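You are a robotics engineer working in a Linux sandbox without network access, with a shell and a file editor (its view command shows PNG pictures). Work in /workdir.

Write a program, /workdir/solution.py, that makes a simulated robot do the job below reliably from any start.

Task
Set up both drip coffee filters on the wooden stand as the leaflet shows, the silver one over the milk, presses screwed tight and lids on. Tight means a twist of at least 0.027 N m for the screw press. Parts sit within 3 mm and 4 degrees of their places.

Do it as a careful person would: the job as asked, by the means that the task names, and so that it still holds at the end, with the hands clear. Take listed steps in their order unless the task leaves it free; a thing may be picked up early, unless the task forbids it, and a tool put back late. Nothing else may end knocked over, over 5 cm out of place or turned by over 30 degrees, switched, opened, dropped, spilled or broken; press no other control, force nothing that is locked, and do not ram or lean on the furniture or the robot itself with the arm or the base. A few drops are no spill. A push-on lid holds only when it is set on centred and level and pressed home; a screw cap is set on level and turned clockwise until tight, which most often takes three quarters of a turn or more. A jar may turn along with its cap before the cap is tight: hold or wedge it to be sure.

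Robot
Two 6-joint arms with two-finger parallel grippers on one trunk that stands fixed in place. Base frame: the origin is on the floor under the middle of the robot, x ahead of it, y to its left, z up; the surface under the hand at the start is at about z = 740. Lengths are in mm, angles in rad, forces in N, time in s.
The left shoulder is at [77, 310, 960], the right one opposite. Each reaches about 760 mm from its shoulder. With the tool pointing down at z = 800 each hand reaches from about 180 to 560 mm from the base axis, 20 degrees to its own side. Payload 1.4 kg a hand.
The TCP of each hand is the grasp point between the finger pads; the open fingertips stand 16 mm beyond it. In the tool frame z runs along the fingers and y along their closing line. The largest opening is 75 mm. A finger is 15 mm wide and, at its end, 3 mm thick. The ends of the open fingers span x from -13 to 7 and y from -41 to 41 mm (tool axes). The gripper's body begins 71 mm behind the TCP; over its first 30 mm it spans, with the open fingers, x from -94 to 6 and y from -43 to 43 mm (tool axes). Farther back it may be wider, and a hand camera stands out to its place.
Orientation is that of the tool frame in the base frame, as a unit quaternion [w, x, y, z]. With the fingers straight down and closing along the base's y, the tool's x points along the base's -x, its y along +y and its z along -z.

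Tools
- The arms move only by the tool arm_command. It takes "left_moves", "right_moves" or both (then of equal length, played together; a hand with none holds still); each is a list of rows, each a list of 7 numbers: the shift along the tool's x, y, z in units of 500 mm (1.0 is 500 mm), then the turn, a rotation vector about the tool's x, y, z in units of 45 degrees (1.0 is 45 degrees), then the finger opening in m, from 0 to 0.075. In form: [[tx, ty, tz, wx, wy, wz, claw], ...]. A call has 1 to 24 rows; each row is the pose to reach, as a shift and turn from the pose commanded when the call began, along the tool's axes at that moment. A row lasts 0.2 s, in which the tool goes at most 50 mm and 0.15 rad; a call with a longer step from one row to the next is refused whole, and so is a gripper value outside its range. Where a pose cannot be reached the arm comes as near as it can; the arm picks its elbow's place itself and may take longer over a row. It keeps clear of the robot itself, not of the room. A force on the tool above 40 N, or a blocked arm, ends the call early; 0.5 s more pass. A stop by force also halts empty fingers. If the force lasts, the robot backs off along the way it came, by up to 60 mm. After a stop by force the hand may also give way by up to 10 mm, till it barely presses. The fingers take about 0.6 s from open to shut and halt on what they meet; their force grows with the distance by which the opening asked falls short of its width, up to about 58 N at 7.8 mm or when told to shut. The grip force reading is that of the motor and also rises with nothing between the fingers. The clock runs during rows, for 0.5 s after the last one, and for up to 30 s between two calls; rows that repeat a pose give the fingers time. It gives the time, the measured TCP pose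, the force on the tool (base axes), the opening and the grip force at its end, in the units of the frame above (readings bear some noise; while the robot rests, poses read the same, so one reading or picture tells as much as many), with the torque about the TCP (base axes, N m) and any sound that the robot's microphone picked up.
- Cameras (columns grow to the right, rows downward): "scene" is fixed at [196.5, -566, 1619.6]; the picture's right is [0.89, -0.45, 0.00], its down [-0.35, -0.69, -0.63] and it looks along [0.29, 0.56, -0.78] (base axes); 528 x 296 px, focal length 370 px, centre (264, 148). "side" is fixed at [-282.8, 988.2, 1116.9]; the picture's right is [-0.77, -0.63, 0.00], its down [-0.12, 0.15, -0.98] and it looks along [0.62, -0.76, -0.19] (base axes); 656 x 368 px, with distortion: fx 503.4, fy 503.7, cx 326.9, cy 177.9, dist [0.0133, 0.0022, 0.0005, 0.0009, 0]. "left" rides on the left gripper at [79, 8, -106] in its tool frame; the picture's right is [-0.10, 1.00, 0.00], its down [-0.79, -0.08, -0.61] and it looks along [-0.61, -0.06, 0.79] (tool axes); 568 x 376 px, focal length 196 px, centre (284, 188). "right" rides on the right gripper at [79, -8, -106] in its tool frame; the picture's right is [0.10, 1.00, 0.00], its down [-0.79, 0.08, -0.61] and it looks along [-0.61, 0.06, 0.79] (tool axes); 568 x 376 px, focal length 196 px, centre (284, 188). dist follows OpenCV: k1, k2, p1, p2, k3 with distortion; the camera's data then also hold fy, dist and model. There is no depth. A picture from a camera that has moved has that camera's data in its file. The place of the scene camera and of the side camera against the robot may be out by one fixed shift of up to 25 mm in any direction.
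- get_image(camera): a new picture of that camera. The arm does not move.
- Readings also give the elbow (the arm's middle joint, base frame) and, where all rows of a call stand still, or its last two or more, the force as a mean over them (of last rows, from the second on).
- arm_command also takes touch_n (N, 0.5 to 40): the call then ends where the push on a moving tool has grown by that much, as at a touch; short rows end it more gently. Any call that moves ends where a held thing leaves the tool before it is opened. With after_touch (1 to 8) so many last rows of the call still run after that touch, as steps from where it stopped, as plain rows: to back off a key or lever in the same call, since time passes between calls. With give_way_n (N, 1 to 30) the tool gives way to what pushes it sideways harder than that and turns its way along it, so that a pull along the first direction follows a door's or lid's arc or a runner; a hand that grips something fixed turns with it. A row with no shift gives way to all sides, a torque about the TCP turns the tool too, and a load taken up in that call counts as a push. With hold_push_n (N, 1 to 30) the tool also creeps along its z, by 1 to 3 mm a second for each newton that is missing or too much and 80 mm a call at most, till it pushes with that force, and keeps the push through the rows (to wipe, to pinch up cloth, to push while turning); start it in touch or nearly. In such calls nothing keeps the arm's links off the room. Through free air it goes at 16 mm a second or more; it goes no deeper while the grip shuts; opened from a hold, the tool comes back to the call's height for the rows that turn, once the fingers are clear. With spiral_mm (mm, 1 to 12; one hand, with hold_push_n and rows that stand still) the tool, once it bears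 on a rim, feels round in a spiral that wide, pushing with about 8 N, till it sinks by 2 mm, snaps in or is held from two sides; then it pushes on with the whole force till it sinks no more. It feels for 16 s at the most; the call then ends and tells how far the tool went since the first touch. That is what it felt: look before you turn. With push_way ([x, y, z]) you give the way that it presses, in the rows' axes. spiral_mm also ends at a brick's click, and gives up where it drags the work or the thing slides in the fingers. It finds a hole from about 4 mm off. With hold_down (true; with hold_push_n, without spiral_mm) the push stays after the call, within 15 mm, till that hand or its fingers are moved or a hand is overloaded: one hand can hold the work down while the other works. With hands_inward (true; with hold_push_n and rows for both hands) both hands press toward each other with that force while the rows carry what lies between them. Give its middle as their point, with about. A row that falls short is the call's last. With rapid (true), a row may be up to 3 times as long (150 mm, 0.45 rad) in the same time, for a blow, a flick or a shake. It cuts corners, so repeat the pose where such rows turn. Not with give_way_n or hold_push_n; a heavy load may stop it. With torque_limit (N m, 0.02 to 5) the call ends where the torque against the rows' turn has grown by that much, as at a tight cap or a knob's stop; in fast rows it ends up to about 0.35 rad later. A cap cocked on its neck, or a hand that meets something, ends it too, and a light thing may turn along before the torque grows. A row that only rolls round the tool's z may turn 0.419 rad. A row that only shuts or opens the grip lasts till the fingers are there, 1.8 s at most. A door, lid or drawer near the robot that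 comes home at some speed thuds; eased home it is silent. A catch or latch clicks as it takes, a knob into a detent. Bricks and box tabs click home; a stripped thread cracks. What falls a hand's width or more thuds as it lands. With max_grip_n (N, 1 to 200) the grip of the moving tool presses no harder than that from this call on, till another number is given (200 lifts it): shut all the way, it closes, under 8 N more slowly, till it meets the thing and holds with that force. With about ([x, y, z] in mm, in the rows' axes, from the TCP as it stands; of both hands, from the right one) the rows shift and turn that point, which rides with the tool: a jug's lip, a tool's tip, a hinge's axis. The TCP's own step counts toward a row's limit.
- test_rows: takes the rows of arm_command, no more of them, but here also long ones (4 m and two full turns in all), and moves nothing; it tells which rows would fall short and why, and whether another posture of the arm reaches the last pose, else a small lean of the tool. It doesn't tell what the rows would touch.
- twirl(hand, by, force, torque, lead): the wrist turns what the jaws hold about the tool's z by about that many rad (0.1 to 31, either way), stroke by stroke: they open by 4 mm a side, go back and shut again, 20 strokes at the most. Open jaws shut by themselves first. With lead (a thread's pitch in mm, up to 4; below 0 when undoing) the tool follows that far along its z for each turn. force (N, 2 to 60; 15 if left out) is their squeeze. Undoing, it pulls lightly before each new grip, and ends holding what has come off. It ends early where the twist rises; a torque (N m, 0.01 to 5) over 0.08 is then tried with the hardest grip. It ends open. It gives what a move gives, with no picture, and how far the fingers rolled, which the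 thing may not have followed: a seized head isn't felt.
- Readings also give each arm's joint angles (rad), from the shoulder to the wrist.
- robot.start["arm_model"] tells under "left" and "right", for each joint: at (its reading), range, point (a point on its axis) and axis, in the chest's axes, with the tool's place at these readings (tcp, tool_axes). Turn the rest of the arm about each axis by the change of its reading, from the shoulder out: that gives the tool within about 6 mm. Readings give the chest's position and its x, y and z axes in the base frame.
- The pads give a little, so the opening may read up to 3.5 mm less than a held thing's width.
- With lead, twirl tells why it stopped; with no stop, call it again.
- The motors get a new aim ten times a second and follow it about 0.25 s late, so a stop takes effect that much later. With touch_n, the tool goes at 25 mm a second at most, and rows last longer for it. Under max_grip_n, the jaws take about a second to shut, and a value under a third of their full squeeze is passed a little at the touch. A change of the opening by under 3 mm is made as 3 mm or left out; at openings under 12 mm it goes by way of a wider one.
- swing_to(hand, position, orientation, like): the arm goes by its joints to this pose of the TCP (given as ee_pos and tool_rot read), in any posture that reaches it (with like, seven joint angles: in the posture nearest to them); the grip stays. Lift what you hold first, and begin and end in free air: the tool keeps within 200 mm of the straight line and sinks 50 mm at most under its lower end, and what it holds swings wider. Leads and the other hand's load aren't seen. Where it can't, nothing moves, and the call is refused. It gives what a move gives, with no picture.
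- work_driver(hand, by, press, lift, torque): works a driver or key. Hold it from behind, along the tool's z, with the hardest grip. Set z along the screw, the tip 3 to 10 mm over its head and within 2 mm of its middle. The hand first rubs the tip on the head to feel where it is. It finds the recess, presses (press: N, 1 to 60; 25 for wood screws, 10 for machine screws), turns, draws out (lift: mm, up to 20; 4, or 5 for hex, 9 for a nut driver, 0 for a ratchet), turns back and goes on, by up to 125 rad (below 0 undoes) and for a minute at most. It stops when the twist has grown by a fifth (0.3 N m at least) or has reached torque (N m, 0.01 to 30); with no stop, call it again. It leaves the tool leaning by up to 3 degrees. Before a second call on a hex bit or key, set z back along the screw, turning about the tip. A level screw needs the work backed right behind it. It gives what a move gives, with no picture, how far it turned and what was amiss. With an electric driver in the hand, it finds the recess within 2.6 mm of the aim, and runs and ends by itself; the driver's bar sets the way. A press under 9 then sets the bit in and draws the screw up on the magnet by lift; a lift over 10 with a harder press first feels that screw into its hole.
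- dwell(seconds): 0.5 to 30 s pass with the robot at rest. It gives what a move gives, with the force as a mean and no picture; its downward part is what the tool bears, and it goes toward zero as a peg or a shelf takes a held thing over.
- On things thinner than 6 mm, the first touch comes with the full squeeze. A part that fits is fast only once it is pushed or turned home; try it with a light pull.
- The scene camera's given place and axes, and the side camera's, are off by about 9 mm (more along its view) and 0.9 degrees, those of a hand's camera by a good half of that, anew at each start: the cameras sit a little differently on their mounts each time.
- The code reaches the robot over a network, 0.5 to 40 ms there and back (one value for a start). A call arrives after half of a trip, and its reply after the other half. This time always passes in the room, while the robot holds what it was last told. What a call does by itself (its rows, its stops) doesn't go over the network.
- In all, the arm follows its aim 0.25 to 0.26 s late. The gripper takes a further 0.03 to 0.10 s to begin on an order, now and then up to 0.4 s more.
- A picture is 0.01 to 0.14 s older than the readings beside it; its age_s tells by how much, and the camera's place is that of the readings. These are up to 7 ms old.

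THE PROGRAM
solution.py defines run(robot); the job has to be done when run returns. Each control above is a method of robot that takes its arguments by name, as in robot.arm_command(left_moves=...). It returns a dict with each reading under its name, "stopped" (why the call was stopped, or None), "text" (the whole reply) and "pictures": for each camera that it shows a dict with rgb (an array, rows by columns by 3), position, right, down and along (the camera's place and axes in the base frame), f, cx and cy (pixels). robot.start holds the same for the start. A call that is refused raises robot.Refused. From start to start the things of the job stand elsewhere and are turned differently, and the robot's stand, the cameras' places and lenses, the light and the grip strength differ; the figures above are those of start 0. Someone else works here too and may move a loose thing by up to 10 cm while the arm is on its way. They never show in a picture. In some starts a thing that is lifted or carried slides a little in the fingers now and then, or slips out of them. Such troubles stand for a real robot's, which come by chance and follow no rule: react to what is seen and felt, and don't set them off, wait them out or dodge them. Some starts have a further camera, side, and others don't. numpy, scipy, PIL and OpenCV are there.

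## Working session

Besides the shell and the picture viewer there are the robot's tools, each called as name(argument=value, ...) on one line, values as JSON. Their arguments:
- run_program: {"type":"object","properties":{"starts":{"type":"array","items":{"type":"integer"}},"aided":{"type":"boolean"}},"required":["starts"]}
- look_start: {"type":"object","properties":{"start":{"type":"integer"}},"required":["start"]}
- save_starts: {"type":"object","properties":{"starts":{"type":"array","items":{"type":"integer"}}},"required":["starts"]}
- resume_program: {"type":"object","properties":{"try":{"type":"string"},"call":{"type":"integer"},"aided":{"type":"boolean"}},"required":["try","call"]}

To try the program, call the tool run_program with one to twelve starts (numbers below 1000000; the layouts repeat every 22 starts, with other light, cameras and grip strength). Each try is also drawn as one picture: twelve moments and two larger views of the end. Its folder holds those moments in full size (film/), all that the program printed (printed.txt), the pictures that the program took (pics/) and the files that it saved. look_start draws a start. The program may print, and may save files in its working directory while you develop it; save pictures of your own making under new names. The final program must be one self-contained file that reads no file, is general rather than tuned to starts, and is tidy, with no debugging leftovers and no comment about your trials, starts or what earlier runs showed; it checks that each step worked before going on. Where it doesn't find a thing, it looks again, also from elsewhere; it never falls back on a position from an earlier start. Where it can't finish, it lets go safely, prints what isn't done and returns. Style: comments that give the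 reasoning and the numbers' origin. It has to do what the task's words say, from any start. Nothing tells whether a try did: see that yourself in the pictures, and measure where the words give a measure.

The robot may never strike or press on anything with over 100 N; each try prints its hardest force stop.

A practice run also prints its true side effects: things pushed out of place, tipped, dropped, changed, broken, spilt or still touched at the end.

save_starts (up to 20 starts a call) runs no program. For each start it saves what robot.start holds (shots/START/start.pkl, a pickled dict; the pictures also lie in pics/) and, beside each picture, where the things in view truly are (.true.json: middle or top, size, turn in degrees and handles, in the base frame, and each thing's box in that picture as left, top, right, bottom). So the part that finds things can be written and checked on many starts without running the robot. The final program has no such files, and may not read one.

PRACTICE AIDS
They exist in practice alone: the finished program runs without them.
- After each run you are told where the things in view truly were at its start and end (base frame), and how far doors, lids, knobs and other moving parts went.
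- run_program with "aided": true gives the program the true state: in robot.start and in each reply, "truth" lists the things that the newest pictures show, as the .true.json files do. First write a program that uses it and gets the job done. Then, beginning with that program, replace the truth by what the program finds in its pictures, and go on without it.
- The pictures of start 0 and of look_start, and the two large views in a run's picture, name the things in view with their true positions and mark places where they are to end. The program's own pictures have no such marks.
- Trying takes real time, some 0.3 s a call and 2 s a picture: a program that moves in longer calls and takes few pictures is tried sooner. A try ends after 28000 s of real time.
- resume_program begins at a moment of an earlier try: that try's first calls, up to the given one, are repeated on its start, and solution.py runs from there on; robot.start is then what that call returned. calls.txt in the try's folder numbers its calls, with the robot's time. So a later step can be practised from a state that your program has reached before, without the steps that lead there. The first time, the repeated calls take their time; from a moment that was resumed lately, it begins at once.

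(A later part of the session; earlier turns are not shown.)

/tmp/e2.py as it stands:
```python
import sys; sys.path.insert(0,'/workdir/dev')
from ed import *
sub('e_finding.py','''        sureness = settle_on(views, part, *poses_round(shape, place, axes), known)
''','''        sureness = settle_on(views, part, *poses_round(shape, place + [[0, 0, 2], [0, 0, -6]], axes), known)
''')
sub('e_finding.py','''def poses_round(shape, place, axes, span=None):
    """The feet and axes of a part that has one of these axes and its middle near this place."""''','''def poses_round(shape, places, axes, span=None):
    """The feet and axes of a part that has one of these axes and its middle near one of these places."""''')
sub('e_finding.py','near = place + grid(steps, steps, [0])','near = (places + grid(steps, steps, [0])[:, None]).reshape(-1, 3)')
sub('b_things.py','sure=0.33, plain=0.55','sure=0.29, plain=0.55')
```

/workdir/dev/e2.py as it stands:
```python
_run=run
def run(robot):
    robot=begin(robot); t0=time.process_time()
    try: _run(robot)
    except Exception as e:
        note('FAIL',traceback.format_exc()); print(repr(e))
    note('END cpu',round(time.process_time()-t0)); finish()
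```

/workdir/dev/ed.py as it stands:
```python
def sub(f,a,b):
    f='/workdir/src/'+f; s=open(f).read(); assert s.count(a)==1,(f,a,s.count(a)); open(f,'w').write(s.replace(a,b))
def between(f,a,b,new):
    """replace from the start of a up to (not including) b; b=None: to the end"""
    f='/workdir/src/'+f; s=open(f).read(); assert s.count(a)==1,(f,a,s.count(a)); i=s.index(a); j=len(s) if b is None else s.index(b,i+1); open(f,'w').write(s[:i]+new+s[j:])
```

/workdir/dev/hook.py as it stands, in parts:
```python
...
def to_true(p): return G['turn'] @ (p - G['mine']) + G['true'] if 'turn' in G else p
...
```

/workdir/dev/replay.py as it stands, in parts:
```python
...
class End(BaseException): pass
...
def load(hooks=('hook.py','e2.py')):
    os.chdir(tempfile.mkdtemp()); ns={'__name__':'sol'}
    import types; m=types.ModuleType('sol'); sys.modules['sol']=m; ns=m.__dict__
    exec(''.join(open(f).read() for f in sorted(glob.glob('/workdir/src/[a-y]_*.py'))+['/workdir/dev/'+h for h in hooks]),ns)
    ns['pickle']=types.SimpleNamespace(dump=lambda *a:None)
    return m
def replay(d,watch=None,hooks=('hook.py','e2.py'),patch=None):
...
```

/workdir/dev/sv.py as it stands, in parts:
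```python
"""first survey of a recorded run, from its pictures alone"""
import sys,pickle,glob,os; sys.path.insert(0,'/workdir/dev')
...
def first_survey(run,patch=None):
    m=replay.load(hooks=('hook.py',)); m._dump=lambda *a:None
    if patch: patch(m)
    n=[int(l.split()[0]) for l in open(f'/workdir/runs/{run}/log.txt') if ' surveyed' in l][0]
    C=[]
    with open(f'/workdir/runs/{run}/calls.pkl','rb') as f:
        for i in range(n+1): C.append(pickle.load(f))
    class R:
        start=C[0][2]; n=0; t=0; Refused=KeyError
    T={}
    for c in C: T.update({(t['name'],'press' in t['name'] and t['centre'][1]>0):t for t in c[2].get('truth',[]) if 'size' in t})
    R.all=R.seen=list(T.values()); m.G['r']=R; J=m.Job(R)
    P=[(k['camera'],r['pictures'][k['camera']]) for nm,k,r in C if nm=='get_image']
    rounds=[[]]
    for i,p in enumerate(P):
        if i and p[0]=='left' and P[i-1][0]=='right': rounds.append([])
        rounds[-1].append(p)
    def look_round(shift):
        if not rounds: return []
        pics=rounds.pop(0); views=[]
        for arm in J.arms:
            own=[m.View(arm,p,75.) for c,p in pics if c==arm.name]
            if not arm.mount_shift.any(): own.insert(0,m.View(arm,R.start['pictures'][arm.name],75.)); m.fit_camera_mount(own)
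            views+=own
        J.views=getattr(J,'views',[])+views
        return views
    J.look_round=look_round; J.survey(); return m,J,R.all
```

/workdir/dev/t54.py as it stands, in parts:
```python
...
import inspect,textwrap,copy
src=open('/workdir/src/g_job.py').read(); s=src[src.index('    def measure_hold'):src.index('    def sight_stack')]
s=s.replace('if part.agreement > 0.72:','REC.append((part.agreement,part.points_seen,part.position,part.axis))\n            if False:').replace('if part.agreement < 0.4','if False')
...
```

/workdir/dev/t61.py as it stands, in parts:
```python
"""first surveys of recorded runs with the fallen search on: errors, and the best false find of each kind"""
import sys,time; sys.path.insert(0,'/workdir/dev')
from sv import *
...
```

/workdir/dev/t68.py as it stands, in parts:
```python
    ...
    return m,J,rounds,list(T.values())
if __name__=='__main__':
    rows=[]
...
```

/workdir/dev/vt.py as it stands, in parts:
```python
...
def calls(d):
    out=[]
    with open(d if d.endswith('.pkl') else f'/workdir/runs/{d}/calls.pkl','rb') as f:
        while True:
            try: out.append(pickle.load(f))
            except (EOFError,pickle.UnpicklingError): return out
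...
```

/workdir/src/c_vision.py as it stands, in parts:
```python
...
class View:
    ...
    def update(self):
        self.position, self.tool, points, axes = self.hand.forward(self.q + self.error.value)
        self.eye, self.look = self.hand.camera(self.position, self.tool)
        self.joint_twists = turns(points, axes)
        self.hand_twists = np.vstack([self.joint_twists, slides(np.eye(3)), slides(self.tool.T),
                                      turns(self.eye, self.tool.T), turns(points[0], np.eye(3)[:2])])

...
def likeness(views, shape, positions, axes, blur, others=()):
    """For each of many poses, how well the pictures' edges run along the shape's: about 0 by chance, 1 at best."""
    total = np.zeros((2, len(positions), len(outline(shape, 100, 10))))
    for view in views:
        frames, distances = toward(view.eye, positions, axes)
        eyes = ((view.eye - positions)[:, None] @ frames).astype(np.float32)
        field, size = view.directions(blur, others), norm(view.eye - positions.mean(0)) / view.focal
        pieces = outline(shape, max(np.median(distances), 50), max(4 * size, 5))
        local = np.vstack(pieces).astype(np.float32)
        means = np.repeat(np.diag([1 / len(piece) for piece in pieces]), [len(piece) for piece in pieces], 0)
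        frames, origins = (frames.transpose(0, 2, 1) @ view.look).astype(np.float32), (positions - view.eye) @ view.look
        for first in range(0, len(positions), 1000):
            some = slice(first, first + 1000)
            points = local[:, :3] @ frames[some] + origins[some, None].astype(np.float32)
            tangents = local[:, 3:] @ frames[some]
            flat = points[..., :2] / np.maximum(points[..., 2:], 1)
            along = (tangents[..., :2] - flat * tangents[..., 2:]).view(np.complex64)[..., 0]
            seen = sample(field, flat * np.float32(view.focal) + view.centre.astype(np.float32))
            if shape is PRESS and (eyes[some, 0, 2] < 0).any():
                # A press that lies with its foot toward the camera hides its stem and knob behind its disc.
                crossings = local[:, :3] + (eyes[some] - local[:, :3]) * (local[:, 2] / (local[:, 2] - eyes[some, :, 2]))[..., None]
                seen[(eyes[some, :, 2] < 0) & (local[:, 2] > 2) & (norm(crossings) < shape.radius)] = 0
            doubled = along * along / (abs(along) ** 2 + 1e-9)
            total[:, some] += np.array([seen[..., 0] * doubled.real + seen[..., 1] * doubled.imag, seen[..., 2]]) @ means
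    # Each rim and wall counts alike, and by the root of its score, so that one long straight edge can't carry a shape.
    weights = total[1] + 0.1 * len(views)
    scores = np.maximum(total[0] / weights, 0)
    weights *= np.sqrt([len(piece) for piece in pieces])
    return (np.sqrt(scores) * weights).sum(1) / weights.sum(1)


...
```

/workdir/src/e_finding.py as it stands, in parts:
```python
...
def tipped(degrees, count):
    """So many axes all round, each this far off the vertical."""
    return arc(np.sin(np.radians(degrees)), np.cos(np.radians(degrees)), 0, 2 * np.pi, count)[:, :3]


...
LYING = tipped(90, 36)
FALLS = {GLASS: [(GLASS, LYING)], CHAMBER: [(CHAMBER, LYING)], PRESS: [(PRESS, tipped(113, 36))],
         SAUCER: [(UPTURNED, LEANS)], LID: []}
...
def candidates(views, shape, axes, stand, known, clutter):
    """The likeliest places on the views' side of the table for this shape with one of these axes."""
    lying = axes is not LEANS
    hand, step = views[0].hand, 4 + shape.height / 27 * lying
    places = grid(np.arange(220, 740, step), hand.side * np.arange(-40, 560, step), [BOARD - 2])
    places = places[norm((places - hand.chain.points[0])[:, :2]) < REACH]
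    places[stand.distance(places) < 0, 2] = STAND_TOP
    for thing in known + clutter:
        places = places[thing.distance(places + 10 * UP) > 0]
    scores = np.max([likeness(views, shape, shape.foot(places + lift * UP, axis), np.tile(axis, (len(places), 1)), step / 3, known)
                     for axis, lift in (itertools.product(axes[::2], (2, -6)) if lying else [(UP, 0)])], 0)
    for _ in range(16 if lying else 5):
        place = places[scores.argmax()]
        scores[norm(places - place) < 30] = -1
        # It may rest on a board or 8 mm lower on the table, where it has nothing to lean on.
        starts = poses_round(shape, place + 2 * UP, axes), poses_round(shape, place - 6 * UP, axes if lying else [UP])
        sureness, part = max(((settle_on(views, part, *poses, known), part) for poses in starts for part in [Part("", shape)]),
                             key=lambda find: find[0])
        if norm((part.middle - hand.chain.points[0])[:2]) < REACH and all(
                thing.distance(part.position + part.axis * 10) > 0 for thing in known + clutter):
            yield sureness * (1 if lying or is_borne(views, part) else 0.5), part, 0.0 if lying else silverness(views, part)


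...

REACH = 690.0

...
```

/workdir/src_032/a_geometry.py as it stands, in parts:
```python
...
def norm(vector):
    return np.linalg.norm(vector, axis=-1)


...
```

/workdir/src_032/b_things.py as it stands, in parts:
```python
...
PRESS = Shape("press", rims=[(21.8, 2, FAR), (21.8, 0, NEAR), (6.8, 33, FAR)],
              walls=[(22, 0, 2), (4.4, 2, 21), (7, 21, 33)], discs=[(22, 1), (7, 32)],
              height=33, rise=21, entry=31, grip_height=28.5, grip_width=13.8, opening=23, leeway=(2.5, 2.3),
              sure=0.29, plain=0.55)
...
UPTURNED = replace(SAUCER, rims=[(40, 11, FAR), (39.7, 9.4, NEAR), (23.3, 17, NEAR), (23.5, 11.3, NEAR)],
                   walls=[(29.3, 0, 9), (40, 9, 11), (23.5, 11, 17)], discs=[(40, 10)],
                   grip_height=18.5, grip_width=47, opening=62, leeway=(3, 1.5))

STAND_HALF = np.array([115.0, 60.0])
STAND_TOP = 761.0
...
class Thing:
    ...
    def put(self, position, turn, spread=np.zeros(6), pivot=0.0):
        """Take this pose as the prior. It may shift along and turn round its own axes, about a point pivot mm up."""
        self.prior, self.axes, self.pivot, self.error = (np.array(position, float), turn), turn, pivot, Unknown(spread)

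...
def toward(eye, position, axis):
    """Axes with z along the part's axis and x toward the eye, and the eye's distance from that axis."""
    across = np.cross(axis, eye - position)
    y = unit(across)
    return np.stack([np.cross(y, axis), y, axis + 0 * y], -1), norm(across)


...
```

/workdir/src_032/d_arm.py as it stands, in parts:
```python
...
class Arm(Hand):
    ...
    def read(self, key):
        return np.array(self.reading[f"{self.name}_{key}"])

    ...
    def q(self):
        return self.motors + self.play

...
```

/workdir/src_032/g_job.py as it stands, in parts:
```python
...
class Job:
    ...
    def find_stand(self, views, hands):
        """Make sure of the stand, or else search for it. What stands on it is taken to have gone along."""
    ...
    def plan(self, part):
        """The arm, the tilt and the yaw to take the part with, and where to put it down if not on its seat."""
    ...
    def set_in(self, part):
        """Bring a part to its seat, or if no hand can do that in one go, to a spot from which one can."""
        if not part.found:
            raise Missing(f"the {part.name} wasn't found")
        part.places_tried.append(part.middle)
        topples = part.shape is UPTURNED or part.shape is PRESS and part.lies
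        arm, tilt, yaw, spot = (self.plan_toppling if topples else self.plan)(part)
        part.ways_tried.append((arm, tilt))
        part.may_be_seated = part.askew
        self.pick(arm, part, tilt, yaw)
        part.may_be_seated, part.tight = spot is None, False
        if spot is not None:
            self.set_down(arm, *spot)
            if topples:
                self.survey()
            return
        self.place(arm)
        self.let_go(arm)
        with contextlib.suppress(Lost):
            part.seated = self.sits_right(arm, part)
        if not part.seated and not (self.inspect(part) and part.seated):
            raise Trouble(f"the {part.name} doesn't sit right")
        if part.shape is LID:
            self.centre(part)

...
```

```bash
cd /workdir; python - <<'EOF'
import sys; sys.path.insert(0,'/workdir/dev')
from ed import *
sub('b_things.py','''grip_height=18.5, grip_width=47, opening=62, leeway=(3, 1.5))
''','''grip_height=18.5, grip_width=47, opening=62, leeway=(3, 1.5))
TOPPLED = replace(PRESS, leeway=(5, 3))
''')
between('c_vision.py','''            if shape is PRESS and (eyes''','''            doubled = along''','''            if shape is TOPPLED:
                # With its foot toward the camera, a press hides its stem and knob behind its disc.
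                eyes = (view.eye - positions[some])[:, None] @ toward(view.eye, positions[some], axes[some])[0]
                crossings = local[:, :3] + (eyes - local[:, :3]) * local[:, 2:3] / (local[:, 2:3] - eyes[..., 2:])
                seen[(eyes[..., 2] < 0) & (local[:, 2] > 2) & (norm(crossings) < shape.radius)] = 0
''')
sub('c_vision.py','''        eyes = ((view.eye - positions)[:, None] @ frames).astype(np.float32)
''','')
sub('e_finding.py','PRESS: [(PRESS, tipped(113, 36))]','PRESS: [(TOPPLED, tipped(113, 36))]')
sub('e_finding.py','REACH = 690.0','REACH = 750.0')
sub('e_finding.py','np.arange(220, 740, step)','np.arange(220, 810, step)')
sub('g_job.py','topples = part.shape is UPTURNED or part.shape is PRESS and part.lies','topples = part.shape in (UPTURNED, TOPPLED)')
EOF
ls runs | grep -E "02[6-8]|033" | tr '\n' ' '
R=$(ls runs | grep -E "02[78]_"); A=$(echo "$R" | head -10); B=$(echo "$R" | tail -10)
(timeout 560 python dev/t61.py 0 $A > /tmp/a.txt 2>&1 &) ; timeout 560 python dev/t61.py 0 $B; sleep 15; cat /tmp/a.txt
```

```text
026_start32 026_start33 026_start34 026_start35 026_start36 026_start37 026_start38 026_start39 026_start40 026_start43 027_start34 027_start38 027_start41 027_start42 027_start44 027_start45 027_start46 027_start47 027_start48 027_start49 028_start50 028_start51 028_start52 028_start53 028_start54 028_start55 028_start56 028_start57 028_start58 028_start59 033_start0 033_start1 033_start12 033_start3 033_start4 033_start6 033_start65 033_start7 033_start9 28 50 g 38/22/0 s 66/28/0 c 63/33/0 p 54/19/0 l 65/22/0 19s
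28 51 g 33/20/0 s 60/34/0 c 67/27/0 p 44/14/0 l 56/24/0 35s
28 52 g 36/21/0 s 67/37/0 c 64/32/0 p 48/17/0 l 64/25/0 18s
28 53 g 29/20/0 s 56/27/0 c 55/37/0 p 49/16/0 l 63/21/0 19s
28 54 g 38/23/0 s 60/29/0 c 60/29/0 p 52/13/0 l 65/23/0 18s
28 55 g 37/21/0 s 63/32/0 c 67/33/0 p 53/15/0 l 65/17/0 17s
28 56 g 36/17/0 s 61/31/0 c 58/32/0 p 52/20/0 l 63/19/0 17s
28 57 g 35/21/0 s 61/37/0 c 61/30/0 p 58/20/0 l 67/23/0 18s
28 58 g 31/21/0 s 44/33/0 c 55/34/0 p 44/19/0 l 54/29/0 20s
28 59 g 41/22/0 s 64/36/0 c 56/34/0 p 57/15/0 l 64/22/0 19s
27 34 g 40/17/0 s 63/29/0 c 56/33/0 p 51/16/0 l 62/20/0 18s
27 38 g 46/23/0 s 64/29/0 c 65/32/0 p 53/20/0 l 69/22/0 19s
27 41 g 29/21/0 s 67/32/0 c 65/29/0 p 57/14/0 l 68/18/0 19s
27 42 g 37/22/0 s 68/33/0 c 59/34/0 p 62/18/0 l 73/19/0 18s
27 44 g 40/19/0 s 60/30/0 c 59/28/0 p 50/9/0 l 61/19/0 19s
27 45 g 37/22/0 s 52/30/0 c 56/29/0 p 40/17/0 l 48/20/0 18s
27 46 g 37/21/0 s 62/31/0 c 53/35/0 p 54/9/0 l 63/29/0 18s
27 47 g 35/23/0 s 41/31/0 c 59/34/0 p 50/13/0 l 54/19/0 18s ("silver filter's saucer", 5, 5, False) ("red filter's chamber", 7, 1, False)
27 48 g 37/21/0 s 65/30/0 c 56/31/0 p 50/15/0 l 67/22/0 19s
27 49 g 44/22/0 s 62/33/0 c 65/34/0 p 57/12/0 l 69/19/0 21s
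0.4 -0.2] true [(0.37, 0, 114)] false [(0.25, array([593., 201.])), (0.25, array([734., 158.]))] 71s
```

```bash
cd /workdir; cat > dev/t71.py <<'EOF'
"""a later survey (calls a..b) of a recorded run: finds against truth"""
import sys,time; sys.path.insert(0,'/workdir/dev')
from sv import *
def later_views(run,a,b):
    m,J,T=first_survey(run); P=[];T={}
    with open(f'/workdir/runs/{run}/calls.pkl','rb') as f:
        for i in range(b+1):
            c=pickle.load(f)
            if i>a and c[0]=='get_image':
                P.append((c[1]['camera'],c[2]['pictures'][c[1]['camera']])); T.update({(t['name'],'press' in t['name'] and t['centre'][1]>0):t for t in c[2].get('truth',[]) if 'size' in t})
    rounds=[[]]
    for i,(c,p) in enumerate(P):
        if i and c=='left' and P[i-1][0]=='right': rounds.append([])
        arm=J.arms[c=='right']; arm.play=arm.play*0; rounds[-1].append(m.View(arm,p,75.))
    for r in rounds: J.find_stand(r,[])
    return m,J,rounds,list(T.values())
if __name__=='__main__':
    m,J,rounds,T=later_views('033_start12',110,155); known=[J.stand]+[q for q in J.parts if q.kind in (m.SAUCER,m.LID,m.CHAMBER)]
    V=[v for v in rounds[0] if v.hand.side<0]
    for sh,ax in ((m.GLASS,m.LEANS),(m.GLASS,m.LYING)):
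        print(sorted([(round(s,2),m.to_true(q.middle).round(),round(q.lean),round(sv,2)) for s,q,sv in m.candidates(V,sh,ax,J.stand,known,J.clutter)],key=lambda e:-e[0])[:4])
    p=J.parts[1]; s,q,_=max(m.candidates(V,m.GLASS,m.LEANS,J.stand,known,J.clutter),key=lambda e:e[0]); p.put(q.position,q.turn); print(J.plan(p)); print(open('log.txt').read()[-400:])
EOF
timeout 560 python dev/t71.py
```

```text
[(0.54, array([ 796., -329.,  783.]), 0, -0.17), (0.08, array([498., -89., 804.]), 1, 0.1)]
[(0.2, array([ 713., -407.,  774.]), 89, 0.0), (0.19, array([540., -87., 765.]), 89, 0.0), (0.19, array([686.,   9., 767.]), 90, 0.0), (0.16, array([527., -83., 766.]), 89, 0.0)]
(<sol.Arm object at 0x7fc1113a2350>, 65, -2.354908212780999, None)
-0.9  1. ] t0/0 [-1.9  1.1  1. ] t0/0 [-0.7  2.7  0.1] t0/0 [ 2.7 -2.   0.4] t0/0 [-2.4  2.1  0.4] t0/0 [ 1.3 -1.6  0.4] t0/0 [-2.4  3.1  0.8] t0/0 [ 1.2 -2.2  0.6] t0/0 [-2.3  2.   2.4] [1.5 1.5 4.6] [-2.9  0.   4.4] [-5.4  3.8 -1.6] (array([ 588.9, -571.5,  740. ]), array([158. , 125.5]))
0 0s stand 0.85
0 0s plan red filter's glass [(26.3, 'right', 65), (18.1, 'right', 65), (0.5, 'right', 35)]
```

```bash
cd /workdir; python - <<'EOF'
import pickle,numpy as np
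for run,rng in (('033_start7',range(55,60)),('033_start9',list(range(57,62))+list(range(172,184)))):
  print(run)
  with open(f'/workdir/runs/{run}/calls.pkl','rb') as f:
    for i in range(max(rng)+1):
        c=pickle.load(f)
        if i in rng and c[0]=='arm_command': r=c[2]; print(i,len(c[1].get('left_moves',[])),r['left_ee_pos'],r['left_contact_force'],r['left_joint angles'],r['left_grip_width'],r['stopped'] and r['text'][:400])
EOF
ls runs/033_start7/pics | sed -n 20,32p
```

```text
033_start7
55 24 [378.4, 248.0, 824.2] [-1.1, -0.3, -0.6] [-0.157, 0.597, 0.0, 1.862, 0.812, 1.072, 0.588] 57.7 None
56 15 [340.6, 259.5, 816.8] [0.2, 0.0, -0.1] [-0.339, 0.925, 0.0, 1.744, 1.196, 0.836, 0.663] 57.7 None
58 8 [338.1, 256.8, 800.9] [-0.4, 0.2, 1.0] [-0.332, 0.967, 0.0, 1.747, 1.154, 0.838, 0.668] 57.7 time_s: 100.4
left_ee_pos: [338.1, 256.8, 800.9]
left_tool_rot: [-0.383, -0.53, 0.705, -0.275]
left_contact_force: [-0.4, 0.2, 1.0]
left_wrist_torque: [0.04, 0.01, -0.01]
left_grip_width: 57.7
left_gripper_force: 19.8
left_joint angles: [-0.332, 0.967, 0.0, 1.747, 1.154, 0.838, 0.668]
left_elbow: [284.1, 377.0, 1110.0]
right_ee_pos: [269.4, -451.2, 958.5]
right_tool_rot: [0.087, 0.002, 0.996, 0.0]
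59 5 [337.4, 255.9, 815.6] [0.7, 0.6, -0.6] [-0.33, 0.922, 0.0, 1.761, 1.185, 0.836, 0.668] 57.7 None
033_start9
57 24 [378.4, 248.1, 819.5] [-0.7, 0.1, 0.0] [-0.143, 0.611, 0.0, 1.845, 0.82, 1.103, 0.583] 58.1 None
58 13 [332.1, 257.1, 823.4] [-0.3, -0.5, 0.8] [-0.332, 0.874, 0.0, 1.791, 1.189, 0.862, 0.67] 58.1 None
60 8 [333.6, 257.4, 793.7] [-1.2, -0.5, 0.8] [-0.337, 1.004, 0.0, 1.733, 1.162, 0.838, 0.627] 58.1 None
61 1 [334.2, 257.7, 792.6] [0.0, 0.1, -1.0] [-0.335, 1.004, 0.0, 1.735, 1.155, 0.838, 0.628] 58.1 None
172 6 [339.8, 245.5, 780.9] [-0.5, -0.5, -1.0] [-0.113, 0.262, 0.0, 2.608, -0.093, 0.813, -1.082] 45.2 None
174 24 [318.3, 253.6, 824.5] [0.0, 0.5, 0.1] [-0.182, 0.489, 0.0, 2.058, 0.799, 0.941, -0.169] 45.2 None
175 22 [303.3, 258.0, 825.5] [-0.7, 0.7, 0.6] [-0.374, 0.859, 0.0, 1.899, 1.173, 0.843, 0.56] 44.9 None
177 8 [303.7, 258.3, 798.5] [-0.4, -0.2, 0.4] [-0.375, 0.942, 0.0, 1.881, 1.105, 0.845, 0.571] 44.9 None
178 1 [303.7, 257.5, 798.8] [-0.4, -0.6, 0.9] [-0.372, 0.942, 0.0, 1.881, 1.105, 0.845, 0.571] 44.9 None
179 1 [305.1, 258.1, 798.8] [0.2, 1.6, 0.3] [-0.372, 0.942, 0.0, 1.876, 1.108, 0.845, 0.571] 61.9 None
180 11 [314.1, 291.7, 861.7] [0.7, 0.3, -0.6] [-0.456, 0.82, 0.0, 1.773, 1.379, 0.902, 0.494] 61.9 None
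181 22 [267.8, 449.1, 956.4] [-0.2, 0.3, 0.2] [-0.567, -0.024, 0.0, 1.927, 1.129, 1.503, -0.611] 61.9 None
183 9 [396.4, 334.1, 952.8] [-0.4, 0.0, -0.6] [-0.089, 0.066, 0.0, 1.869, 0.819, 1.56, -0.138] 75.1 None
015_left.png
017_left.json
017_left.png
020_left.json
020_left.png
022_left.json
022_left.png
025_left.json
025_left.png
030_right.json
030_right.png
032_right.json
032_right.png
```

```bash
cd /workdir; cp -r src src_033; cat > dev/cmds.py <<'EOF'
"""cmds.py TAG RUN [hook]: replay a recorded run and store the commands that the current source gives"""
import sys,pickle,time; sys.path.insert(0,'/workdir/dev')
import replay
tag,run=sys.argv[1:3]; hooks=('hook.py',sys.argv[3] if len(sys.argv)>3 else 'e2.py'); out=[]
class Fake(replay.Fake):
    def __init__(s,path):
        s.f=open(path,'rb'); s.start=pickle.load(s.f)[2]; s.i=0
    def __getattr__(s,name):
        def call(**kw):
            try: c=pickle.load(s.f)
            except EOFError: raise replay.End(f'ended at {s.i+1}')
            if c[0]!=name: raise replay.End(f'diverged at {s.i+1} {name}')
            s.i+=1; out.append((name,kw)); return c[2]
        return call
m=replay.load(hooks); m._dump=lambda *a:None; t0=time.time()
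try: m.run(Fake(f'/workdir/runs/{run}/calls.pkl'))
except replay.End as e: print(e)
pickle.dump(out,open(f'/tmp/cmds_{tag}_{run}.pkl','wb')); print(run,len(out),'%ds'%(time.time()-t0))
if tag!='ref':
    import numpy as np
    ref=pickle.load(open(f'/tmp/cmds_ref_{run}.pkl','rb')); worst=(0,0)
    for i,(a,b) in enumerate(zip(ref,out)):
        assert a[0]==b[0] and a[1].keys()==b[1].keys(),(i,a,b)
        for k in a[1]:
            if isinstance(a[1][k],str): assert a[1][k]==b[1][k]
            else:
                x,y=np.array(a[1][k],float),np.array(b[1][k],float); d=abs(x-y).max() if x.shape==y.shape else 9
                if d>1e-4 and worst[0]<=1e-4: print('first difference at',i+1,d)
                worst=max(worst,(d,i+1))
    print('calls',len(ref),len(out),'worst',worst)
EOF
(timeout 570 python dev/cmds.py ref 033_start9 e7.py > /tmp/a.txt 2>&1 &) ; timeout 570 python dev/cmds.py ref 033_start1 e7.py 2>&1 | tail -3; sleep 5; tail -3 /tmp/a.txt
```

```text
hook trouble the red filter's press isn't where it was
todo []
033_start1 778 174s
```

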